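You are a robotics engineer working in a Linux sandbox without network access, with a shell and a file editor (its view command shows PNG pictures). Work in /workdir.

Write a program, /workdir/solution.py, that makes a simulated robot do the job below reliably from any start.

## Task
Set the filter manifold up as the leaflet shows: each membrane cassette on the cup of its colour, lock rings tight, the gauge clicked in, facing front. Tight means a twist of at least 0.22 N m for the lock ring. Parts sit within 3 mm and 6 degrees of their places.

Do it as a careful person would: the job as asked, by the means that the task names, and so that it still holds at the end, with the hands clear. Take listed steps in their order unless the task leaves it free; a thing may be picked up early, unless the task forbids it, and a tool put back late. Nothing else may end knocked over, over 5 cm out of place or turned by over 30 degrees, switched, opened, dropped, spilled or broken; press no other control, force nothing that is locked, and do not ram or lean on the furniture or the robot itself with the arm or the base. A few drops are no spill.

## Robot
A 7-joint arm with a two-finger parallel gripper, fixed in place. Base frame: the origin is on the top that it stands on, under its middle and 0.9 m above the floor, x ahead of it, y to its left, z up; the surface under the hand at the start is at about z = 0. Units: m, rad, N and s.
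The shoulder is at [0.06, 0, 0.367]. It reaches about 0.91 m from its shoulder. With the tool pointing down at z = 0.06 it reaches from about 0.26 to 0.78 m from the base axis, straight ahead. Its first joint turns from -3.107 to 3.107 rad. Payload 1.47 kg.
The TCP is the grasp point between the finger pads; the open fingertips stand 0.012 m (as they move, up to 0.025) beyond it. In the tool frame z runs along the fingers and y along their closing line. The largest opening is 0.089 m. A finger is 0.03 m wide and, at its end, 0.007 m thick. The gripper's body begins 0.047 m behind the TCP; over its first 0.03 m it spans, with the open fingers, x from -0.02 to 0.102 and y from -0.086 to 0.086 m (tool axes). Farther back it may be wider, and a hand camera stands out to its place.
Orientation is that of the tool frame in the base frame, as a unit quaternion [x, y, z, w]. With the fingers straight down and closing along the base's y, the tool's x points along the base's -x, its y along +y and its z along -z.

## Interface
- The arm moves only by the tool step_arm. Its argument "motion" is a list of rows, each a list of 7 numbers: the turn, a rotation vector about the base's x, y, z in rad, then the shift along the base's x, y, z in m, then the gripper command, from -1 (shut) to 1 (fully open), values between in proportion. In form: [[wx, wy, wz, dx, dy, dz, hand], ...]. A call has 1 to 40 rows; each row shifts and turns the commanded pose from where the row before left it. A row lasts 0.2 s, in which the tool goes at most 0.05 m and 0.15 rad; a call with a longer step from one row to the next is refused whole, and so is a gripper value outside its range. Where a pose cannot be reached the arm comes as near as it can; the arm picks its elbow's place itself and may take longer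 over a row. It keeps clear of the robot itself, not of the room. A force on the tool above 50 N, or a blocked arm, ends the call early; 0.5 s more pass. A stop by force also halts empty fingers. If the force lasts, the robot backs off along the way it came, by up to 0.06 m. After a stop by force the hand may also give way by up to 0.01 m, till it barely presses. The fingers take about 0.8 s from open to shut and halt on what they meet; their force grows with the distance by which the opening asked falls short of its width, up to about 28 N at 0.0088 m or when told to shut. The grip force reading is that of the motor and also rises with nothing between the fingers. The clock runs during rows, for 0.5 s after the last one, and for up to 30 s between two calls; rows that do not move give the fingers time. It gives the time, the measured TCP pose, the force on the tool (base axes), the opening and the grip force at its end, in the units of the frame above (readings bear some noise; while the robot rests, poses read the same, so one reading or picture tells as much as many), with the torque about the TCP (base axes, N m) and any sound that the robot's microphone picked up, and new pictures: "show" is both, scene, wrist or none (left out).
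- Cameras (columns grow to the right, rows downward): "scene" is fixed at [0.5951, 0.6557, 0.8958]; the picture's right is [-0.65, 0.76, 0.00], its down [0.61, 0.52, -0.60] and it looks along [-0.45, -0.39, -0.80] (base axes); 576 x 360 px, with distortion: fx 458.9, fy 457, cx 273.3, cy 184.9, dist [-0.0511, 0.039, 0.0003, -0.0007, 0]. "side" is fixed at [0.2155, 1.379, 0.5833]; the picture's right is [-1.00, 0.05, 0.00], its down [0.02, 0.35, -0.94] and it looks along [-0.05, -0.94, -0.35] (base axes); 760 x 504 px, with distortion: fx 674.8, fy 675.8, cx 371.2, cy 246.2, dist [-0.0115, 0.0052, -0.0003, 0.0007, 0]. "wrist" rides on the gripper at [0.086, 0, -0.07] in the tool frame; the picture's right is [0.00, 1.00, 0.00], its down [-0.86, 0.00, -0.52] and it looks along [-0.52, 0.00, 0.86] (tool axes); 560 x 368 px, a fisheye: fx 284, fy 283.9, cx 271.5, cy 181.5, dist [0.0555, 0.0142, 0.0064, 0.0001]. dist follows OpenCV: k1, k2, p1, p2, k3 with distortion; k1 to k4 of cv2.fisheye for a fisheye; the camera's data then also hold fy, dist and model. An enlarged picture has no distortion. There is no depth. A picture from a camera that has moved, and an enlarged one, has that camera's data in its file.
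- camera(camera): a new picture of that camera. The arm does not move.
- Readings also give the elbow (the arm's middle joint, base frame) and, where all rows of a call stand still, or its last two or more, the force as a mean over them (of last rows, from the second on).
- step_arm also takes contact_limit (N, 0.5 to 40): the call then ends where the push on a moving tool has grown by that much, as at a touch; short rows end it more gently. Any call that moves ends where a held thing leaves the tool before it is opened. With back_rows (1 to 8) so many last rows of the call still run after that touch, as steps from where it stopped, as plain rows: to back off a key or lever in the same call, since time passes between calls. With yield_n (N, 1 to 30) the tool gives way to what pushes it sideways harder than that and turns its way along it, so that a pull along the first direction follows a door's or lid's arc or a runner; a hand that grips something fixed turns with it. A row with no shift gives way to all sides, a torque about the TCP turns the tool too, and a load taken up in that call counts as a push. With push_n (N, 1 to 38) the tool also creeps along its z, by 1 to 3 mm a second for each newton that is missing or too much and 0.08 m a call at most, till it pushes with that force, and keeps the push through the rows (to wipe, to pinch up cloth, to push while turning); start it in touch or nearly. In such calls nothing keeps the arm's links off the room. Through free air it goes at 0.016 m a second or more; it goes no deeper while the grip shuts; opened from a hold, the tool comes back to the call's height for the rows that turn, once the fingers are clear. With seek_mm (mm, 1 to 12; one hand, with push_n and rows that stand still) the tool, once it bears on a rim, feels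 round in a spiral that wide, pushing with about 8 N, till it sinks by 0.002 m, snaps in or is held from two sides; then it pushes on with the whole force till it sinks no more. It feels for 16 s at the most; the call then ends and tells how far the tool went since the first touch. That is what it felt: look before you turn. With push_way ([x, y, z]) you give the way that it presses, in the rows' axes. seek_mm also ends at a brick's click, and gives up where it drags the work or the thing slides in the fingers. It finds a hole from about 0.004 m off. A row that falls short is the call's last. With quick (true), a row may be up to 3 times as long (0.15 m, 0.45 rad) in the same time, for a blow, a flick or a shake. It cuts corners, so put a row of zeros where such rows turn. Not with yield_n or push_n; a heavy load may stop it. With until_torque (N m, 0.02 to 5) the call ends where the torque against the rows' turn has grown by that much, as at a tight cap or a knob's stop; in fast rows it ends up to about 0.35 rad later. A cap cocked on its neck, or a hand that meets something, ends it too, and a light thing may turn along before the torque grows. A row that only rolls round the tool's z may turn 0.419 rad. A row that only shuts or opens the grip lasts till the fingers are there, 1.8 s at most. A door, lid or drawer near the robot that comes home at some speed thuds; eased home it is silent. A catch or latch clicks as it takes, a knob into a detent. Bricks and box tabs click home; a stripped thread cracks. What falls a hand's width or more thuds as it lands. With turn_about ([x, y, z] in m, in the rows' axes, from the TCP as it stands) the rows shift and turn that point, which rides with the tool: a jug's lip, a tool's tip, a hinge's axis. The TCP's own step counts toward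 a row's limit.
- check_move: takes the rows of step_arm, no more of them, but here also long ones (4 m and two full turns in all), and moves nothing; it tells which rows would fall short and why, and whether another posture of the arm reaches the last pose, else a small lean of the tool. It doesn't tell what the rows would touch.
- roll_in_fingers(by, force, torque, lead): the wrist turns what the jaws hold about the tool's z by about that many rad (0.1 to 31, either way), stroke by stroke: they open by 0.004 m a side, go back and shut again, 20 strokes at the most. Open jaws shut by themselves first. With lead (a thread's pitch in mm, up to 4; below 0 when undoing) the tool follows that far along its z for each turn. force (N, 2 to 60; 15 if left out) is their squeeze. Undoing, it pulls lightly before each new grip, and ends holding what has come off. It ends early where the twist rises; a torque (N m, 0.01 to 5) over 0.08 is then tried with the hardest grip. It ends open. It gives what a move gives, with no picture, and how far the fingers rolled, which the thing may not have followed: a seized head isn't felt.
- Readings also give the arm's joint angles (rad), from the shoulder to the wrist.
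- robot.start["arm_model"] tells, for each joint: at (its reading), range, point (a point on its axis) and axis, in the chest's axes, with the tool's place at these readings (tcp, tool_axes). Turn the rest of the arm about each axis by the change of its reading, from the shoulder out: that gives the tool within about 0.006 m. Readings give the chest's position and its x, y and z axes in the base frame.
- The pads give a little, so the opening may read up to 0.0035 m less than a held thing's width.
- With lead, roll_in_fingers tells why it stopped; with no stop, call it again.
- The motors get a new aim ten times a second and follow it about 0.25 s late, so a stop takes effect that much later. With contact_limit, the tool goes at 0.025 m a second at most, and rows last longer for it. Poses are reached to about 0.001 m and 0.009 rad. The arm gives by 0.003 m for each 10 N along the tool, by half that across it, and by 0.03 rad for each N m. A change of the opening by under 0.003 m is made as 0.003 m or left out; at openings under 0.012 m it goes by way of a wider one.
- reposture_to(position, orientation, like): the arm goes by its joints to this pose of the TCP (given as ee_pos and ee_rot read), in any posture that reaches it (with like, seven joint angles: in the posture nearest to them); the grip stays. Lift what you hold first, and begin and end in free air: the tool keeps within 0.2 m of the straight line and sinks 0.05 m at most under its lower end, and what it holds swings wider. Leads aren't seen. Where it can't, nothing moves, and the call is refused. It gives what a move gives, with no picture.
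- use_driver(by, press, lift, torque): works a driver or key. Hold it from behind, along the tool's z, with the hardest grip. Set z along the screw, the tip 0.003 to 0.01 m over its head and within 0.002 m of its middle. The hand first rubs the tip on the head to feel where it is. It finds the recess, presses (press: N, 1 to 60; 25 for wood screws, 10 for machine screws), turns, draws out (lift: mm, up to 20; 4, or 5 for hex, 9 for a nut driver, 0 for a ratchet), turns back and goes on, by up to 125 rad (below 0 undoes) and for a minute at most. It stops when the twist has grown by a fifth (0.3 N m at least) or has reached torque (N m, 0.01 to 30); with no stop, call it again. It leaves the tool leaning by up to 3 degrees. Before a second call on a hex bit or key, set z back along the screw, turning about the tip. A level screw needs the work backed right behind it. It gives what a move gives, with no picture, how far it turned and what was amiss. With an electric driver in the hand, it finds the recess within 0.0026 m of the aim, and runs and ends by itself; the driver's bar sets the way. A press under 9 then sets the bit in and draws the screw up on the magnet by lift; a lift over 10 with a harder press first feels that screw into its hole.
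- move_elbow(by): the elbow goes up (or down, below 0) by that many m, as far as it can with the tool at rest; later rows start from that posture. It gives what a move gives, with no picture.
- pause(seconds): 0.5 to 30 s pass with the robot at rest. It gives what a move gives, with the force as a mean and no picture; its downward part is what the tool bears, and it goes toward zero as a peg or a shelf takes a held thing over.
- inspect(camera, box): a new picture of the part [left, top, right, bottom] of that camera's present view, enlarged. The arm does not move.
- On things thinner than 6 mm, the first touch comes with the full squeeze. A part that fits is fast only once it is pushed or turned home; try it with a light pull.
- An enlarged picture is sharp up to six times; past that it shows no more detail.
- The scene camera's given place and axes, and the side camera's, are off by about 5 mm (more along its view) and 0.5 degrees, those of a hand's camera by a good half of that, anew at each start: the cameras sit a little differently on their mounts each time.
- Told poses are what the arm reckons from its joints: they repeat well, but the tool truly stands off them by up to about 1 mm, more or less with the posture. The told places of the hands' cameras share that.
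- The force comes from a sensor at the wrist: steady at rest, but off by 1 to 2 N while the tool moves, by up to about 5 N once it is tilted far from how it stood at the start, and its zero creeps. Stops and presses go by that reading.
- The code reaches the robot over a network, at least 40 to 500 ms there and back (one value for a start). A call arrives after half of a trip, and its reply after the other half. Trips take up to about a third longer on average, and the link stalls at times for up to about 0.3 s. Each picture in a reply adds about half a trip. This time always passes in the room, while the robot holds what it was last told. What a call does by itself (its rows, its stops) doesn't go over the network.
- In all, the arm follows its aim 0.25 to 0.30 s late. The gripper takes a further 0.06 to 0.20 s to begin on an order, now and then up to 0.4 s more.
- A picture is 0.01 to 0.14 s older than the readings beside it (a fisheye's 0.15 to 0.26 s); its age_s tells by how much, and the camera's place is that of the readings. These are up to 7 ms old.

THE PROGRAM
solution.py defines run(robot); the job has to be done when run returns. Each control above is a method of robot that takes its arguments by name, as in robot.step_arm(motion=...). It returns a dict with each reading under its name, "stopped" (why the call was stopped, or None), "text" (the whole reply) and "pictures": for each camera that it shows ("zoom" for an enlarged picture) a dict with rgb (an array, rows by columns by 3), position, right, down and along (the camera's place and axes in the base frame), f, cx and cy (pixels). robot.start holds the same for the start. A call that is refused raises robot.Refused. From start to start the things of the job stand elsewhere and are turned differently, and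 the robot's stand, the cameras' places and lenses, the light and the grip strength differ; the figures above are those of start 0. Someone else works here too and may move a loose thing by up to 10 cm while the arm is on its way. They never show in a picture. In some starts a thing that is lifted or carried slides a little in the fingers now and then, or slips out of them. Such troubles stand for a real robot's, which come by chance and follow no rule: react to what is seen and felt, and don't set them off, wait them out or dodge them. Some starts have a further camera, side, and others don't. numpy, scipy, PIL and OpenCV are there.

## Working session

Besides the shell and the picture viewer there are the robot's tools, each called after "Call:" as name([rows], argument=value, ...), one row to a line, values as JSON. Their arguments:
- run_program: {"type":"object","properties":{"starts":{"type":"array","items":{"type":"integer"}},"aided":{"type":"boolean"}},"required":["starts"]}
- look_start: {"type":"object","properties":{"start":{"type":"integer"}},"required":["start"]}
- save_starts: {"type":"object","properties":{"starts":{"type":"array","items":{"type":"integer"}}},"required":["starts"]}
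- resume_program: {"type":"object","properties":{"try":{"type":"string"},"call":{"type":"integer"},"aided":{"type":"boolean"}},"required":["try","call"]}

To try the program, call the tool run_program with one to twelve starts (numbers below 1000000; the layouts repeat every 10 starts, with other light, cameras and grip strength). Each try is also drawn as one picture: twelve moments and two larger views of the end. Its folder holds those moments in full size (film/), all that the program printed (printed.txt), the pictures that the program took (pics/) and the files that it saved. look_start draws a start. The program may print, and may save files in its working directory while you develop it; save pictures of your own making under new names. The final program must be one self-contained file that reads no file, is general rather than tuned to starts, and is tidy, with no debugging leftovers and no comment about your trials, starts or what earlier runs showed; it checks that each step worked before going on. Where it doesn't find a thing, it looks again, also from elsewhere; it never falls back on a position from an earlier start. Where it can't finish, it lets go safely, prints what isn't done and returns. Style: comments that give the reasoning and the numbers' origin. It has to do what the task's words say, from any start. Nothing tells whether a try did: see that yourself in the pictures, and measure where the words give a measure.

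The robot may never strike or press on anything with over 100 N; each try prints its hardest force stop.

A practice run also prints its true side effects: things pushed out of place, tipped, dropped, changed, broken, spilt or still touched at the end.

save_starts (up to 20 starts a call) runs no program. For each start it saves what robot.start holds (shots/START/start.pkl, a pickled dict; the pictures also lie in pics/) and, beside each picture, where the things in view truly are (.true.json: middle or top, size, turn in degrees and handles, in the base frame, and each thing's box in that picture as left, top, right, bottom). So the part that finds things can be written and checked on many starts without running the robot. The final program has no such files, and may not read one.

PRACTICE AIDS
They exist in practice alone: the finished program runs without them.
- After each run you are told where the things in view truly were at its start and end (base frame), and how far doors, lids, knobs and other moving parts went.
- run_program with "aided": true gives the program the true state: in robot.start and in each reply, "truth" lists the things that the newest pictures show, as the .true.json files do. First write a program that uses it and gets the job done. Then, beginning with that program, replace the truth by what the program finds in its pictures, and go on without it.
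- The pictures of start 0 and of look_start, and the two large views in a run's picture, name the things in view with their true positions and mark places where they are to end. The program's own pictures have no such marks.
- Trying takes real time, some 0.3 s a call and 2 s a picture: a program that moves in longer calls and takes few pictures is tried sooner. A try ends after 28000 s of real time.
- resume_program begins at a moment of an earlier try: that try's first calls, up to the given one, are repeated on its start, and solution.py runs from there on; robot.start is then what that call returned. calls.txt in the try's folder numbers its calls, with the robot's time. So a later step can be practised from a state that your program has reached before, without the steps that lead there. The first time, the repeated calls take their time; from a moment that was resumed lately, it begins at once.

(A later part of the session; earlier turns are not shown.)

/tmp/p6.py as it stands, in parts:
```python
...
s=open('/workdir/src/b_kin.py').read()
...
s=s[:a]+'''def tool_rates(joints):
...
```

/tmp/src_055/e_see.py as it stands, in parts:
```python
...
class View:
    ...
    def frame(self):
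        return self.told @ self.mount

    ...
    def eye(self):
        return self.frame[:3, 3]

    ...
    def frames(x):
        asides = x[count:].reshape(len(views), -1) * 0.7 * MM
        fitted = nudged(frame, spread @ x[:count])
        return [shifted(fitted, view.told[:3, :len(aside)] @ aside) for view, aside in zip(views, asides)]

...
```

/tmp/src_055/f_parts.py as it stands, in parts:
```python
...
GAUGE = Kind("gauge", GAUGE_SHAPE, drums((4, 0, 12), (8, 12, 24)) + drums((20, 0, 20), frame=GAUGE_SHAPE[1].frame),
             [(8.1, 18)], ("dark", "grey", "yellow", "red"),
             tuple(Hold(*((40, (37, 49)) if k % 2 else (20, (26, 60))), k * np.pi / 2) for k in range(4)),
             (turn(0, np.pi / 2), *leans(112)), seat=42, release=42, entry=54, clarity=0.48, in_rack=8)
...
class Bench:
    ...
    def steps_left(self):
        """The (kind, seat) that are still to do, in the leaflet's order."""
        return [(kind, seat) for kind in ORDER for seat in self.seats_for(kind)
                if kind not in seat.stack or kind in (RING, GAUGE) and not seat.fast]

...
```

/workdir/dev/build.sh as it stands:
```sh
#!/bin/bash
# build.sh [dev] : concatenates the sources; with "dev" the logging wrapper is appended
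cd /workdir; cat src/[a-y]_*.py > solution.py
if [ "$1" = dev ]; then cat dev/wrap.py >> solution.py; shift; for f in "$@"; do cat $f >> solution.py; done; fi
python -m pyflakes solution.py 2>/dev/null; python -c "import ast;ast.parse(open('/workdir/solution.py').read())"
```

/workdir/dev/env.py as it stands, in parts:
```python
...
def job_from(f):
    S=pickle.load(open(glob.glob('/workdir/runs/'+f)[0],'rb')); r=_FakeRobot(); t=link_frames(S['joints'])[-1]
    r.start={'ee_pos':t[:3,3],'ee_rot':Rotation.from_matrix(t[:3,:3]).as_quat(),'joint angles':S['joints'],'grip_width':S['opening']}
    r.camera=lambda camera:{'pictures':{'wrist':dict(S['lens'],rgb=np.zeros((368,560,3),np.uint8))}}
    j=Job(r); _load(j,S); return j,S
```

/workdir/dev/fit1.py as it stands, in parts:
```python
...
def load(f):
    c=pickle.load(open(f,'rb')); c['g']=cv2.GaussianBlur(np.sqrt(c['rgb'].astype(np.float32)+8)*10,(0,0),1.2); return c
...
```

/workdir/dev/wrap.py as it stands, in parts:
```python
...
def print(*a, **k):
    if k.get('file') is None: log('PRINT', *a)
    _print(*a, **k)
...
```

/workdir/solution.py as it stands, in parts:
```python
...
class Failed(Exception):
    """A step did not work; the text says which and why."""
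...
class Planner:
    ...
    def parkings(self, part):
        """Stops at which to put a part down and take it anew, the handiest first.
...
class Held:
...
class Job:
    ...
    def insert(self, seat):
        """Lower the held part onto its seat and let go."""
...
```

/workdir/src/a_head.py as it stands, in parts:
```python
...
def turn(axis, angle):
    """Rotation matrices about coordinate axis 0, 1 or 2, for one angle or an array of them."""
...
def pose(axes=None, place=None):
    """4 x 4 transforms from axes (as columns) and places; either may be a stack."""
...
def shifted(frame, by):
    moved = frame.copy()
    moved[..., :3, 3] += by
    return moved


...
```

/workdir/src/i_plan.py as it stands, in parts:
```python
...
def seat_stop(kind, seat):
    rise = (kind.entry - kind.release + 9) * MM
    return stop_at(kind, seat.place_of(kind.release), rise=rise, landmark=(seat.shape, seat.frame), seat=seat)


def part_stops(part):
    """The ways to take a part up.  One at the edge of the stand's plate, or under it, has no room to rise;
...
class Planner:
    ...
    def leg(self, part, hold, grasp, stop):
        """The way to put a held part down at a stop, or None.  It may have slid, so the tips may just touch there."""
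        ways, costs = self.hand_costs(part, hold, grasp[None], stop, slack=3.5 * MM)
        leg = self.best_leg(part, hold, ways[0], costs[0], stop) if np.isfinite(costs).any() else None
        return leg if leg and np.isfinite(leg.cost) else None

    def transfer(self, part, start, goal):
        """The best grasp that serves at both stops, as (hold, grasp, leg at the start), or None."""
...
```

```bash
cd /workdir/runs/058_start489; ls; python - <<'E'
import json,glob,numpy as np,cv2
fs=sorted(glob.glob('pics/*.json'))[-34:]
ims=[]
for f in fs:
    d=json.load(open(f))
    print(f[5:],np.round(d.get('position'),3),np.round(d.get('along'),2))
    im=cv2.resize(cv2.imread(f[:-5]+'.png'),(220,170)); cv2.putText(im,f[5:8],(4,16),0,0.6,(0,255,255),2); ims.append(im)
ims=ims[:30]
cv2.imwrite('/tmp/m489.png',np.vstack([np.hstack(ims[i:i+6]) for i in range(0,30,6)]))
E
```

```text
calls.txt
film
film.png
pics
printed.txt
solution.py
697_zoom.json [0.111 0.141 0.26 ] [ 0.43  0.28 -0.86]
705_zoom.json [ 0.182 -0.247  0.216] [-0.02  0.52 -0.86]
713_zoom.json [ 0.182 -0.248  0.216] [-0.03  0.52 -0.86]
717_zoom.json [ 0.179 -0.25   0.216] [-0.    0.52 -0.86]
727_zoom.json [ 0.178 -0.247  0.216] [-0.    0.52 -0.86]
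735_zoom.json [ 0.178 -0.25   0.216] [-0.    0.52 -0.86]
739_zoom.json [ 0.178 -0.248  0.216] [-0.    0.52 -0.86]
750_zoom.json [ 0.178 -0.248  0.216] [-0.    0.52 -0.86]
758_zoom.json [ 0.177 -0.248  0.216] [-0.    0.52 -0.86]
762_zoom.json [ 0.177 -0.248  0.216] [-0.    0.52 -0.86]
772_zoom.json [ 0.178 -0.248  0.216] [-0.    0.52 -0.86]
780_zoom.json [ 0.178 -0.248  0.217] [-0.    0.52 -0.86]
784_zoom.json [ 0.178 -0.248  0.217] [-0.    0.52 -0.86]
794_zoom.json [ 0.178 -0.248  0.217] [-0.    0.52 -0.86]
803_zoom.json [ 0.177 -0.249  0.216] [ 0.    0.52 -0.86]
807_zoom.json [ 0.2   -0.246  0.216] [-0.13  0.49 -0.86]
817_zoom.json [ 0.201 -0.245  0.216] [-0.14  0.5  -0.86]
825_zoom.json [ 0.2   -0.247  0.217] [-0.13  0.5  -0.86]
829_zoom.json [ 0.201 -0.246  0.217] [-0.14  0.5  -0.86]
839_zoom.json [ 0.2   -0.244  0.217] [-0.14  0.5  -0.86]
847_zoom.json [ 0.2   -0.247  0.216] [-0.13  0.5  -0.86]
851_zoom.json [ 0.201 -0.247  0.216] [-0.13  0.5  -0.86]
862_zoom.json [ 0.2   -0.245  0.216] [-0.13  0.5  -0.86]
870_zoom.json [ 0.201 -0.245  0.216] [-0.14  0.5  -0.86]
874_zoom.json [ 0.201 -0.244  0.216] [-0.14  0.5  -0.86]
884_zoom.json [ 0.201 -0.245  0.216] [-0.13  0.5  -0.86]
892_zoom.json [ 0.2   -0.246  0.216] [-0.13  0.5  -0.85]
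896_zoom.json [ 0.221 -0.237  0.216] [-0.26  0.45 -0.85]
906_zoom.json [ 0.221 -0.236  0.216] [-0.26  0.45 -0.85]
915_zoom.json [ 0.221 -0.236  0.217] [-0.26  0.44 -0.86]
919_zoom.json [ 0.239 -0.223  0.217] [-0.36  0.36 -0.86]
929_zoom.json [ 0.238 -0.222  0.217] [-0.36  0.36 -0.86]
937_zoom.json [ 0.238 -0.223  0.216] [-0.36  0.37 -0.86]
951_zoom.json [ 0.51  -0.11   0.229] [-0.37 -0.36 -0.86]
```

View /tmp/m489.png

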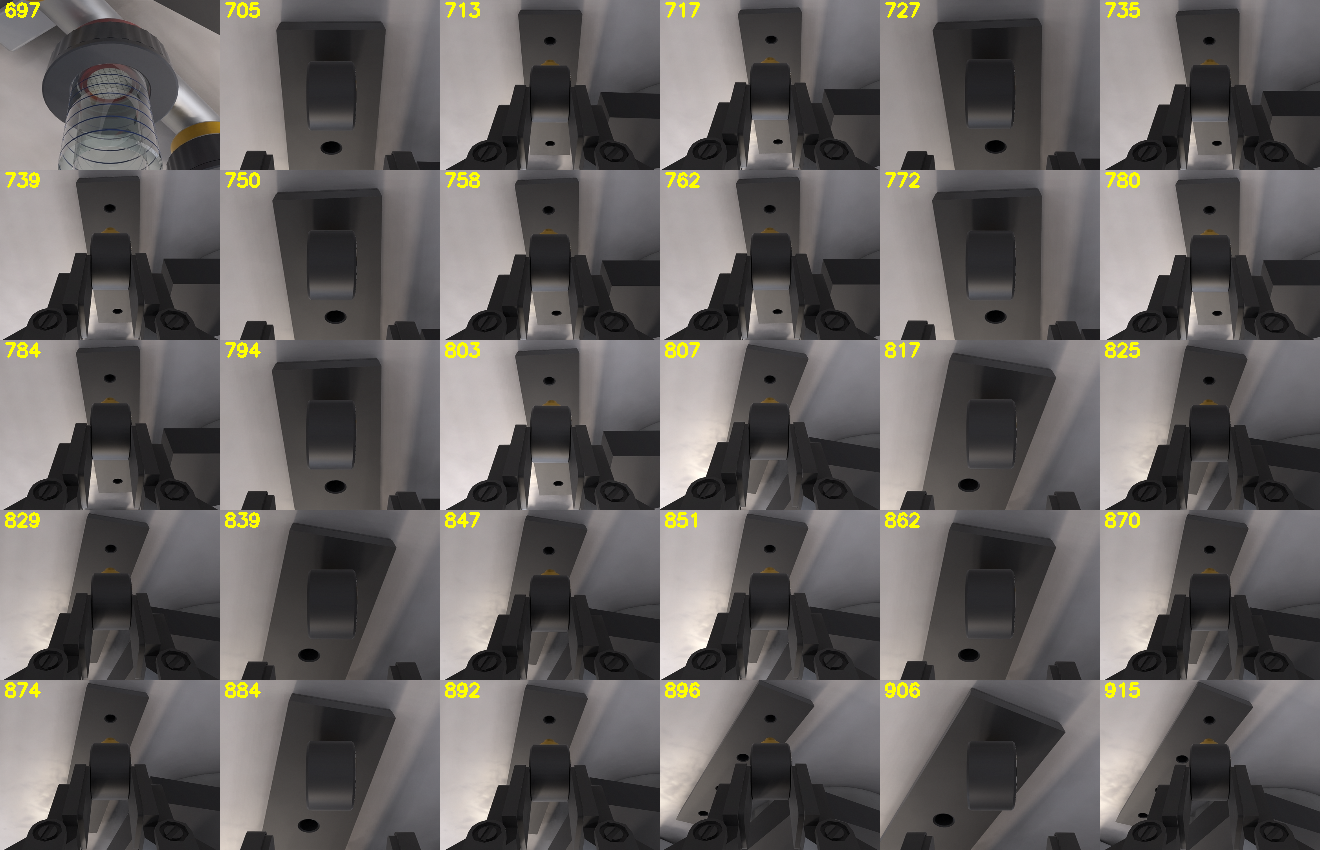

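```bash
cd /workdir; cat dev/env.py | head -40; ls dev; grep -n "^class Bench" -A62 solution.py; grep -n "^def seat_stop" -A10 solution.py; grep -n "def measure_grasp" -A14 solution.py; grep -n "too many troubles" -B32 -A8 solution.py; grep -n "^def posture_path" -A26 solution.py; grep -ln "Planner(" dev/*.py /tmp/*.py | head -20
```

```text
import pickle,glob,json,sys,time
sys.path.insert(0,'/workdir/dev'); from mont import mont; import L
exec(''.join(open(f).read() for f in sorted(glob.glob('/workdir/src/[a-y]_*.py'))))
np.set_printoptions(precision=4,suppress=True,linewidth=200)
def zview(f,mount):
    c=pickle.load(open(f,'rb')); return View(c,c['w'],mount)
def overlay(v,items,k=1,spacing=1.5*MM,others=()):
    im=cv2.resize(v.rgb[...,::-1].copy(),None,fx=k,fy=k,interpolation=cv2.INTER_CUBIC)
    for shape,frame in items:
        P,n,s=v.outline(shape,frame,spacing,others)
        for u in v.project(P): cv2.circle(im,tuple(int(round(a*8)) for a in (u+.5)*k-.5),8,(0,255,0),-1,cv2.LINE_AA,3)
    return im

def survey(n,mount=None): return [View(p,p['width'],pose() if mount is None else mount) for p in pickle.load(open(L.SURV[n],'rb'))]
def pic(run,no,mount=None):
    d=glob.glob(f'/workdir/runs/{run}*')[0]; p=pickle.load(open(f'{d}/v{no:03d}.pkl','rb')); p['rgb']=cv2.imdecode(p['rgb'],-1)
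    v=View(p,p['w'],p['mount'] if mount is None else mount); v.p=p; v.no=no; return v
def fits(run): return pickle.load(open(glob.glob(f'/workdir/runs/{run}*')[0]+'/fits.pkl','rb'))
def show(ims,cols=4,size=380):
    cv2.imwrite('/workdir/dev/v.png',mont([cv2.resize(i,None,fx=size/max(i.shape),fy=size/max(i.shape),interpolation=cv2.INTER_AREA) for i in ims],cols))
KINDS={k.name:k for k in ORDER}
_w=open('/workdir/dev/wrap.py').read(); exec(_w[_w.index('def _load'):_w.index('_fit = Job.fit')])
class _FakeRobot:
    class Refused(Exception): pass
def job_from(f):
    S=pickle.load(open(glob.glob('/workdir/runs/'+f)[0],'rb')); r=_FakeRobot(); t=link_frames(S['joints'])[-1]
    r.start={'ee_pos':t[:3,3],'ee_rot':Rotation.from_matrix(t[:3,:3]).as_quat(),'joint angles':S['joints'],'grip_width':S['opening']}
    r.camera=lambda camera:{'pictures':{'wrist':dict(S['lens'],rgb=np.zeros((368,560,3),np.uint8))}}
    j=Job(r); _load(j,S); return j,S
F3.pkl
L.py
armov.py
build.sh
cal.py
cal2.py
chain.py
env.py
exp.sh
fit1.py
fit2.py
he3.npy
he3b.npy
held.py
k0.py
leaf.py
lib0.py
lib1.py
m_scene.png
m_side.png
m_wrist.png
margins.py
meas.py
mont.py
ov.py
plan.py
r.py
regress.py
rims.py
sub.py
sv.py
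t.py
t2.py
truemount.py
truths.py
v.png
v.py
v1.png
v2.png
wrap.py
x1.py
1002:class Bench:
1003-    """What is known of the bench.  The manifold's x points to its port, and its front is on its -y side."""
1004-
1005-    def __init__(self):
1006-        self.leaflets, self.seats, self.loose = [], [], []
1007-        self.holes = []  # places on the bench under the rack's holes
1008-        self.places = []  # wherever a thing of the job is or has been
1009-        self.fixtures = []  # the manifold's body and the rack
1010-        self.screens = []  # the fixtures and the leaflets
1011-        self.bare = np.zeros((0, 4))  # spots of empty bench, with the room round each
1012-
1013-    def update(self):
1014-        """Work out the fixtures anew.  The rack is known piece by piece from its holes."""
1015-        self.fixtures = placed(MANIFOLD_BULK, self.seats[1].frame) if self.seats else []
1016-        for hole in self.holes:
1017-            nearest = sorted(self.holes, key=lambda other: np.linalg.norm(other - hole))[:2]
1018-            half = np.array([HOLE_SPACING, RACK_WIDTH, RACK_HEIGHT]) / 2
1019-            self.fixtures.append(Solid(pose(in_line(nearest)[:3, :3], hole + half * UP), tuple(half)))
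1020-        self.screens[:] = self.fixtures + self.leaflets
1021-
1022-    def set_leaflets(self, leaflets):
1023-        self.leaflets = leaflets or self.leaflets
1024-        self.update()
1025-
1026-    def set_manifold(self, places, names):
1027-        """Note where the cups and, last, the port are."""
1028-        known = {seat.name: seat for seat in self.seats}
1029-        self.seats = [known.get(name) or Seat(name, pose()) for name in names]
1030-        for seat, place in zip(self.seats, places):
1031-            seat.frame = pose(in_line(places[:3])[:3, :3], place)
1032-        self.places += list(places)
1033-        self.update()
1034-
1035-    def add(self, part):
1036-        self.loose.append(part)
1037-        self.places.append(part.middle)
1038-        hole = part.frame[:3, 3] * [1, 1, 0]
1039-        if part.frame[2, 2] > 0.99 and abs(part.frame[2, 3] / MM - part.kind.in_rack) < 3 < part.kind.in_rack:
1040-            self.holes = [other for other in self.holes if np.linalg.norm(other - hole) > HOLE_SPACING / 2] + [hole]
1041-            self.update()
1042-
1043-    def seats_for(self, kind):
1044-        return self.seats[3:] if kind is GAUGE else self.seats[:3]
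1045-
1046-    def steps_left(self):
1047-        """The (kind, seat) that are still to do, in the leaflet's order."""
1048-        return [(kind, seat) for kind in ORDER for seat in self.seats_for(kind)
1049-                if kind not in seat.stack or kind in (RING, GAUGE) and not seat.fast]
1050-
1051-    def missing(self, kind):
1052-        """How many parts of a kind are neither fitted nor known to lie somewhere."""
1053-        known = sum(kind in seat.stack for seat in self.seats) + sum(part.kind is kind for part in self.loose)
1054-        return max((1 if kind is GAUGE else 3) - known, 0)
1055-
1056-    def shades_sought(self, kind):
1057-        """The shades that a missing part can have: there is one cassette of each colour."""
1058-        known = [part.shade for part in self.loose if part.kind is kind]
1059-        known += [seat.name for seat in self.seats if kind in seat.stack]
1060-        return [name for name in kind.shades if kind is not CASSETTE or name not in known]
1061-
1062-    def lacks(self, part):
1063-        return part.shade in self.shades_sought(part.kind)
1064-
1524:def seat_stop(kind, seat):
1525-    rise = (kind.entry - kind.release + 9) * MM
1526-    return stop_at(kind, seat.place_of(kind.release), rise=rise, landmark=(seat.shape, seat.frame), seat=seat)
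1527-
1528-
1529-def part_stops(part):
1530-    """The ways to take a part up.  One at the edge of the stand's plate, or under it, has no room to rise;
1531-    unless its stem is in a hole, it may be drawn out along the fingers instead."""
1532-    stop = stop_at(part.kind, part.frame, gap=FINGER_GAP, landmark=(part.kind.shape, part.frame))
1533-    if STAND[0].distance(part.middle + 0.07 * UP) > 0.04 or part.kind.in_rack and part.frame[2, 2] > 0.9:
1534-        return [stop]
2052:    def measure_grasp(self):
2053-        kind, grasp = self.held.part.kind, self.held.grasp
2054-        view = self.eye.close(carry(self.arm.tool @ np.linalg.inv(grasp), [kind.middle])[0], kind.size + 0.02)
2055-        frame, quality = locate_held(view, kind, view.tool @ np.linalg.inv(grasp), self.held.bumped)
2056-        if quality > 0.5 * kind.clarity:
2057-            self.held.grasp = np.linalg.inv(frame) @ view.tool
2058-
2059-    def pick(self, part, goal):
2060-        """Take a part in a grasp that also serves at the goal; False if there is no such grasp."""
2061-        for _ in range(8):
2062-            plan = next(filter(None, (self.planner.transfer(part, start, goal) for start in part_stops(part))), None)
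2063-            if not plan:
2064-                return False
2065-            hold, grasp, leg = plan
2066-            self.arm.grip(hold.width * MM + 2 * FINGER_GAP)
2300-        """After a trouble at a place in some step: get clear, free the hand and find out how things stand."""
2301-        self.go_out()
2302-        lost = place
2303-        if self.held and not self.park(self.planner.parkings(self.held.part)):
2304-            self.set_down()
2305-            lost = self.arm.tool[:3, 3]
2306-        if self.bench.missing(kind) and kind not in seat.stack and np.linalg.norm((place - seat.middle)[:2]) < 0.06:
2307-            self.scout.look_on(seat, kind)
2308-        self.scout.audit(place)
2309-        self.scout.search(lost)
2310-
2311-    def work(self):
2312-        """Take the leaflet's steps in their order, each time the first that isn't done."""
2313-        self.scout.survey()
2314-        troubles, place = 0, None
2315-        while self.bench.steps_left():
2316-            kind, seat = self.bench.steps_left()[0]
2317-            try:
2318-                if place is not None:
2319-                    self.regain(place, kind, seat)
2320-                    place = None
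2321-                else:
2322-                    self.fit(kind, seat)
2323-                    troubles, self.planner.refused = 0, []
2324-            except Failed as trouble:
2325-                print(f"{kind.name} ({seat.name}): {trouble}")
2326-                troubles += 1
2327-                if place is None or isinstance(trouble, Slipped):
2328-                    place = self.arm.tool[:3, 3]
2329-                if isinstance(trouble, Slipped):
2330-                    self.let_go()
2331-                if troubles > PATIENCE:
2332:                    raise Failed("too many troubles in a row") from trouble
2333-
2334-    def leave(self):
2335-        """Get the hand empty and clear."""
2336-        with suppress(Failed):
2337-            self.go_out()
2338-        if self.held:
2339-            self.set_down()
2340-        raised = shifted(self.arm.aim, 0.05 * UP)
306:def posture_path(tools, balls, solids, now):
307-    """The best posture for a short move through `tools`, as (cost, joints at each pose)."""
308-    q, cost = rough_postures(tools[-1], now)
309-    order = np.argsort(cost)[:min(30, np.isfinite(cost).sum())]
310-    if not len(order):
311-        return np.inf, None
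312-    path = [q[order]]
313-    for tool in tools[-2::-1]:
314-        path.insert(0, follow(np.nan_to_num(path[0]), tool))
315-    cost = cost[order] + crowding(joint_room(np.array(path)).min(0) - 0.02, 0.25)
316-    path = np.nan_to_num(path)
317-    cost += 0.5 * np.abs(np.diff(path[..., :6], axis=0)).max((0, 2), initial=0)
318-    cost += 2 * crowding(arm_gap(path, balls, solids).min(0), 0.03)
319-    cost += 2 * crowding(agility(path).min(0) - 0.02, 0.05)  # under 0.03 the controller may stall
320-    return cost.min(), path[:, cost.argmin()]
321-
322-
323-def detours(start, goal):
324-    """Postures worth going by: both ends raised, and plain ones high over the bench."""
325-    nodes = []
326-    for joints in (start, goal):
327-        tool = link_frames(joints)[-1]
328-        bearing = np.arctan2(tool[1, 3], tool[0, 3] - SHOULDER[0])
329-        nodes += [[bearing, -0.3, 0, bend, 0, np.pi + 0.3 - bend, joints[6]] for bend in (2.2, 2.5)]
330-        nodes += [[bearing, -0.45, 0, 2.3, *joints[4:]], [joints[0], joints[1] / 2, joints[2], 2.2, *joints[4:]]]
331-        for rise in (0.04, 0.08, 0.14, 0.22):
332-            postures, costs = rough_postures(shifted(tool, rise * UP), joints)
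dev/plan.py
/tmp/solution_055.py
```

```bash
cd /workdir; cat dev/plan.py | head -40; grep -n "^class Seat" -A32 solution.py; grep -n "^def stop_at" -A10 solution.py; grep -n "    def fit" -A24 solution.py; grep -n "def solids" -A14 solution.py; ls runs/*start*9/*.pkl 2>/dev/null | grep -v '/v[0-9]' | tail -n 20; cat runs/058_start489/pics/713_zoom.json
```

```text
exec(open('/workdir/dev/env.py').read())
class FA:
    joints=np.array([0,-.3,0,2.3,0,1.1,0]); robot=None
def world(n):
    T=L.things(n); B=Bench(); V=survey(n); B.leaflets=find_leaflets(V)
    m=[t for t in T if t['name']=='filter manifold'][0]; M=B.manifold=pose(turn(2,np.radians(m['yaw'])),[*m['centre'][:2],0])@pose(place=[.01,0,0])
    B.seats=[Seat(c,M@pose(place=[x,0,0]),[]) for c,x in (('blue',-.09),('yellow',0),('red',.09),('port',.142))]
    for k in (SUPPORT,CASSETTE,FUNNEL,RING,GAUGE):
        for t in T:
            if t['name'].endswith(k.name):
                B.loose.append(Part(k,pose(turn(2,np.radians(t['yaw'])),[*t['centre'][:2],k.in_rack*MM]),t['name'].split()[0]))
                if k.in_rack: B.holes.append(np.array([*t['centre'][:2],0]))
    E=Eye.__new__(Eye); E.bench=B; E.mount=pose(); E.lens=pickle.load(open(L.SURV[n],'rb'))[0]
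    return B,Planner(FA(),E,B)
def desc(g): 
    z=g[:3,2]; return 'lean %3.0f'%np.degrees(np.arctan2(g[2,0],-z[2]))
if __name__=='__main__':
  for n in map(int,sys.argv[1:]):
    B,P=world(n); print('==',n)
    for k in (SUPPORT,CASSETTE,FUNNEL,RING,GAUGE):
        s=k.name[:4]+': '
        for seat in (B.seats[3:] if k is GAUGE else B.seats[:3]):
            part=[p for p in B.loose if p.kind is k and (k is not CASSETTE or p.shade==seat.name)][0]
            t=time.time(); r=P.transfer(part,part_stops(part)[0],seat_stop(k,seat)); t=time.time()-t
            if r:
                hold,g,leg=r; l2=P.leg(part,hold,g,seat_stop(k,seat)); low=carry(g,hand_balls(hold.width*MM)[hand_balls(hold.width*MM)[:,3]==0][:10,:3])[:,2].min()
                s+=f'[{desc(g)} low {low*1000:.0f} {leg.cost:.1f} {l2.cost:.1f} {t:.0f}s'
            else: s+=f'[NONE {t:.0f}s'
            B.loose.remove(part)
            if k is RING:
                t=time.time(); r=P.stroke(seat); s+=' stroke '+(f'{np.degrees(r[1]):.0f}' if r else 'NONE')+f' {time.time()-t:.0f}s'
            s+='] '; seat.stack.append(k)
        print(s,flush=True)
934:class Seat:
935-    """A cup (named by its colour) or the gauge's port, and the kinds of part that have been fitted on it."""
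936-    name: str
937-    frame: np.ndarray
938-    stack: list = field(default_factory=list)
939-    fast: bool = False  # its ring is tight, or its gauge clicked in
940-
941-    def place_of(self, height):
942-        return shifted(self.frame, height * MM * UP)
943-
944-    def fitted(self, kind):
945-        """The pose of a part on it.  A ring rests on its thread until it is screwed down."""
946-        return self.place_of(kind.release if kind is RING and not self.fast else kind.seat)
947-
948-    def takes(self, part):
949-        """Whether a part sits right.  Of the task's 3 mm and 6 degrees, some is kept for the error of measuring.
950-
951-        Sideways there is more leeway: a part that is upright and right down can only be within its 1.3 mm of play.
952-        """
953-        kind, local = part.kind, np.linalg.inv(self.frame) @ part.frame
954-        askew = max(angle_between(local[:3, axis], np.eye(3)[axis]) for axis in ((1, 2) if kind is GAUGE else (2,)))
955-        return (askew < np.radians(4.5) and np.hypot(*local[:2, 3]) < 4.5 * MM
956-                and kind.seat - 2.4 < local[2, 3] / MM < (kind.release if kind is RING else kind.seat) + 2.4
957-                and all(earlier in self.stack for earlier in ORDER[:ORDER.index(kind)] if kind is not GAUGE)
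958-                and (kind is not CASSETTE or part.shade == self.name))
959-
960-    @property
961-    def span(self):
962-        """The heights between which it shows, with what is on it."""
963-        tops = [kind.seat * MM + 2 * kind.middle[2] for kind in self.stack]
964-        return (0.038, max([0.054, *tops])) if self.name == "port" else (0.047, max([0.075, *tops]))
965-
966-    @property
1519:def stop_at(kind, frames, **details):
1520-    frames = np.reshape(frames, (-1, 1, 4, 4))
1521-    return Stop((frames if kind is GAUGE else frames @ SPINS).reshape(-1, 4, 4), **details)
1522-
1523-
1524-def seat_stop(kind, seat):
1525-    rise = (kind.entry - kind.release + 9) * MM
1526-    return stop_at(kind, seat.place_of(kind.release), rise=rise, landmark=(seat.shape, seat.frame), seat=seat)
1527-
1528-
1529-def part_stops(part):
944:    def fitted(self, kind):
945-        """The pose of a part on it.  A ring rests on its thread until it is screwed down."""
946-        return self.place_of(kind.release if kind is RING and not self.fast else kind.seat)
947-
948-    def takes(self, part):
949-        """Whether a part sits right.  Of the task's 3 mm and 6 degrees, some is kept for the error of measuring.
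950-
951-        Sideways there is more leeway: a part that is upright and right down can only be within its 1.3 mm of play.
952-        """
953-        kind, local = part.kind, np.linalg.inv(self.frame) @ part.frame
954-        askew = max(angle_between(local[:3, axis], np.eye(3)[axis]) for axis in ((1, 2) if kind is GAUGE else (2,)))
955-        return (askew < np.radians(4.5) and np.hypot(*local[:2, 3]) < 4.5 * MM
956-                and kind.seat - 2.4 < local[2, 3] / MM < (kind.release if kind is RING else kind.seat) + 2.4
957-                and all(earlier in self.stack for earlier in ORDER[:ORDER.index(kind)] if kind is not GAUGE)
958-                and (kind is not CASSETTE or part.shade == self.name))
959-
960-    @property
961-    def span(self):
962-        """The heights between which it shows, with what is on it."""
963-        tops = [kind.seat * MM + 2 * kind.middle[2] for kind in self.stack]
964-        return (0.038, max([0.054, *tops])) if self.name == "port" else (0.047, max([0.075, *tops]))
965-
966-    @property
967-    def middle(self):
968-        return self.frame[:3, 3] + np.mean(self.span) * UP
--
2285:    def fit(self, kind, seat):
2286-        """Do one step of the leaflet, or what is left of it."""
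2287-        if kind not in seat.stack:
2288-            self.fetch(kind, seat)
2289-            self.insert(seat)
2290-            self.scout.look_on(seat, kind, in_view=kind is not GAUGE)
2291-            if kind not in seat.stack:
2292-                seat.fast = False
2293-                raise Failed("the part does not sit right")
2294-        if kind in (RING, GAUGE) and not seat.fast:
2295-            (self.tighten if kind is RING else self.press_home)(seat)
2296-            if not seat.fast:
2297-                raise Failed("the part is not fast")
2298-
2299-    def regain(self, place, kind, seat):
2300-        """After a trouble at a place in some step: get clear, free the hand and find out how things stand."""
2301-        self.go_out()
2302-        lost = place
2303-        if self.held and not self.park(self.planner.parkings(self.held.part)):
2304-            self.set_down()
2305-            lost = self.arm.tool[:3, 3]
2306-        if self.bench.missing(kind) and kind not in seat.stack and np.linalg.norm((place - seat.middle)[:2]) < 0.06:
2307-            self.scout.look_on(seat, kind)
2308-        self.scout.audit(place)
2309-        self.scout.search(lost)
985:    def solids(self):
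986-        own = drums((9, 40, 54) if self.name == "port" else (21.2, 40, 75), frame=self.frame)
987-        return own + [solid for kind in self.stack for solid in placed(kind.bulk, self.fitted(kind))]
988-
989-
990-class Fence:
991-    """The room in which the hand may move.  The shelf over the back of the bench is out of the camera's
992-    sight, so the hand keeps to the convex hull of the work (plus its own 0.17 m) and 0.55 m round the column."""
993-    WAYS = turn(2, np.radians(range(0, 360, 15)))[:, :, 0]
994-
995-    def __init__(self, points):
996-        self.reach = np.max([self.WAYS @ SHOULDER + 0.55] + [self.WAYS @ point + 0.17 for point in points], 0)
997-
998-    def distance(self, points):
999-        return (self.reach - points @ self.WAYS.T).min(-1)
--
1069:    def solids(self, without=None):
1070-        return self.things(without) + STAND + [BENCH, Fence(self.places)]
1071-
1072-    def shapes(self, near, without=None):
1073-        """The (shape, frame) that may hide something at a point, but for the one in the frame `without`."""
1074-        shapes = [(seat.shape, seat.frame) for seat in self.seats] + [(p.kind.shape, p.frame) for p in self.loose]
1075-        return [(shape, frame) for shape, frame in shapes
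1076-                if frame is not without and np.linalg.norm((frame[:3, 3] - near)[:2]) < 0.11]
1077-
1078-
1079-# ---------------------------------------------------------------------------------------------
1080-# Finding things in wide pictures.
1081-# ---------------------------------------------------------------------------------------------
1082-def triangulate(views):
1083-    """Points in space for the printed or patterned spots that two pictures share, and where they were seen from."""
runs/051_start179/s0326.pkl
runs/051_start179/s0355.pkl
runs/051_start179/s0384.pkl
runs/051_start179/s0467.pkl
runs/051_start179/s0550.pkl
runs/051_start179/s0665.pkl
runs/056_start399/fits.pkl
runs/056_start399/s0121.pkl
runs/056_start399/s0155.pkl
runs/056_start399/s0186.pkl
runs/056_start399/s0225.pkl
runs/056_start399/s0252.pkl
runs/056_start399/s0278.pkl
runs/056_start399/s0305.pkl
runs/056_start399/s0333.pkl
runs/056_start399/s0363.pkl
runs/056_start399/s0392.pkl
runs/056_start399/s0478.pkl
runs/056_start399/s0560.pkl
runs/056_start399/s0649.pkl
{"position": [0.182, -0.2482, 0.2163], "right": [-0.9989, -0.0485, 0.0017], "down": [-0.0406, 0.8556, 0.5162], "along": [-0.0264, 0.5155, -0.8565], "f": 622.7, "cx": 278.6, "cy": 215.8, "age_s": 0.227}
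```

```bash
cd /workdir; cat > /tmp/g489.py <<'E'
exec(open('/workdir/dev/env.py').read())
j,S=job_from('056_start399/s0649.pkl'); B,P=j.bench,j.planner
print([(k.name,s.name) for k,s in B.steps_left()],[p.kind.name for p in B.loose])
seat=B.seats[3]; part=[p for p in B.loose if p.kind is GAUGE][0]; print(seat.frame[:3,3],part.frame[:3,3])
base=seat.frame.copy()
def desc(h,g): return 'w%d spin%.0f lean%.0f z%.0f'%(h.width,np.degrees(h.spin),np.degrees(np.arccos(-g[2,2])),g[2,3]*1e3)
for d in ([0,0,0],[-.002,-.002,0],[.002,.002,0]):
  seat.frame=shifted(base,np.array(d)); goal=seat_stop(GAUGE,seat); P.refused=[]
  for rnd in range(2):
    t=time.time(); r=P.transfer(part,part_stops(part)[0],goal)
    if not r: print(d,'none'); break
    h,g,l=r; out=[]
    for e in [pose()]+[pose(place=s*.002*np.eye(3)[a]) for a in range(3) for s in(-1,1)]+[pose(turn(a,s*.035)) for a in range(3) for s in(-1,1)]:
        l2=P.leg(part,h,e@g,goal); out.append('%.1f'%l2.cost if l2 else '--')
    print(d,rnd,desc(h,g),'%.1f'%l.cost,out,'%.0fs'%(time.time()-t),flush=True)
    P.refused+=list(goal.frames@g)
E
timeout 75 python /tmp/g489.py
```

```text
[('gauge', 'port')] ['gauge']
[ 0.166   0.1421 -0.0001] [ 0.1785 -0.1631  0.0077]
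[0, 0, 0] 0 w20 spin180 lean0 z80 1.8 ['2.6', '2.6', '2.8', '--', '2.4', '--', '2.6', '2.3', '--', '2.6', '2.9', '2.7', '2.7'] 4s
[0, 0, 0] 1 w20 spin0 lean15 z80 1.1 ['3.7', '3.5', '3.8', '4.0', '3.4', '4.0', '3.3', '3.1', '4.6', '3.4', '4.6', '3.7', '3.8'] 4s
[-0.002, -0.002, 0] 0 w20 spin0 lean15 z80 1.1 ['4.1', '3.9', '4.3', '4.3', '3.8', '--', '3.6', '3.4', '--', '3.6', '5.1', '4.1', '4.2'] 3s
[-0.002, -0.002, 0] 1 w20 spin180 lean15 z80 3.1 ['2.6', '2.5', '--', '--', '2.2', '--', '2.4', '2.1', '--', '2.3', '--', '2.7', '2.6'] 3s
[0.002, 0.002, 0] 0 w20 spin180 lean0 z79 1.9 ['2.6', '2.5', '2.7', '2.8', '2.3', '2.9', '2.3', '2.2', '--', '2.5', '2.8', '2.6', '2.6'] 3s
[0.002, 0.002, 0] 1 w20 spin0 lean15 z50 1.0 ['4.8', '--', '--', '--', '4.8', '--', '4.8', '4.3', '--', '--', '5.7', '4.8', '4.8'] 3s
```

```bash
cd /workdir; cp solution.py /tmp/solution_058.py; f=$(grep -l "can't be brought to its seat" src/*.py); python - "$f" <<'E'
import sys
f=sys.argv[1]; s=open(f).read()
old='''            if not way:
                raise Failed("the part can't be brought to its seat as it is held")
'''
new='''            if not way:
                if kind is GAUGE:  # it has one pose at its port, so the same grasp would be planned and fail again
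                    self.planner.refused += list(seat_stop(kind, seat).frames @ self.held.grasp)
                raise Failed("the part can't be brought to its seat as it is held")
'''
assert s.count(old)==1; open(f,'w').write(s.replace(old,new))
E
dev/build.sh; diff /tmp/solution_058.py solution.py; awk 'length>120' solution.py | wc -l
cat > /tmp/g489b.py <<'E'
exec(open('/workdir/dev/env.py').read())
j,S=job_from('056_start399/s0649.pkl'); B,P=j.bench,j.planner
seat=B.seats[3]; part=[p for p in B.loose if p.kind is GAUGE][0]; goal=seat_stop(GAUGE,seat)
def desc(h,g): return 'spin%.0f lean%.0f'%(np.degrees(h.spin),np.degrees(np.arccos(-g[2,2])))
for e in (pose(place=[0,-.002,0]),pose(turn(0,.035))):
    P.refused=[]
    h,g,l=P.transfer(part,part_stops(part)[0],goal)
    j.held=Held(part,h,e@g)
    try: j.insert(seat)
    except Failed as t: print(desc(h,g),'->',t,len(P.refused))
    print(' can be put back:',any(P.leg(part,h,e@g,s) for s in P.parkings(part)))
    h,g,l=P.transfer(part,part_stops(part)[0],goal)
    print(' next',desc(h,g),'way in with the same offset:',bool(P.leg(part,h,e@g,goal)),flush=True)
E
timeout 70 python /tmp/g489b.py; cd /tmp && python -c "
import sys; sys.dont_write_bytecode=True; sys.path.insert(0,'/workdir'); import solution; print(solution.run)"; grep -nE "open\(|pickle|truth|imwrite" /workdir/solution.py; grep -l "gauge (port): the part can't" /workdir/runs/058_*/printed.txt
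```

```text
2174a2175,2176
>                 if kind is GAUGE:  # it has one pose at its port, so the same grasp would be planned and fail again
>                     self.planner.refused += list(seat_stop(kind, seat).frames @ self.held.grasp)
0
spin180 lean0 -> the part can't be brought to its seat as it is held 1
 can be put back: True
 next spin0 lean15 way in with the same offset: True
spin180 lean0 -> the part can't be brought to its seat as it is held 1
 can be put back: True
 next spin0 lean15 way in with the same offset: True
<function run at 0x7efe8bd63c40>
/workdir/runs/058_start489/printed.txt
```

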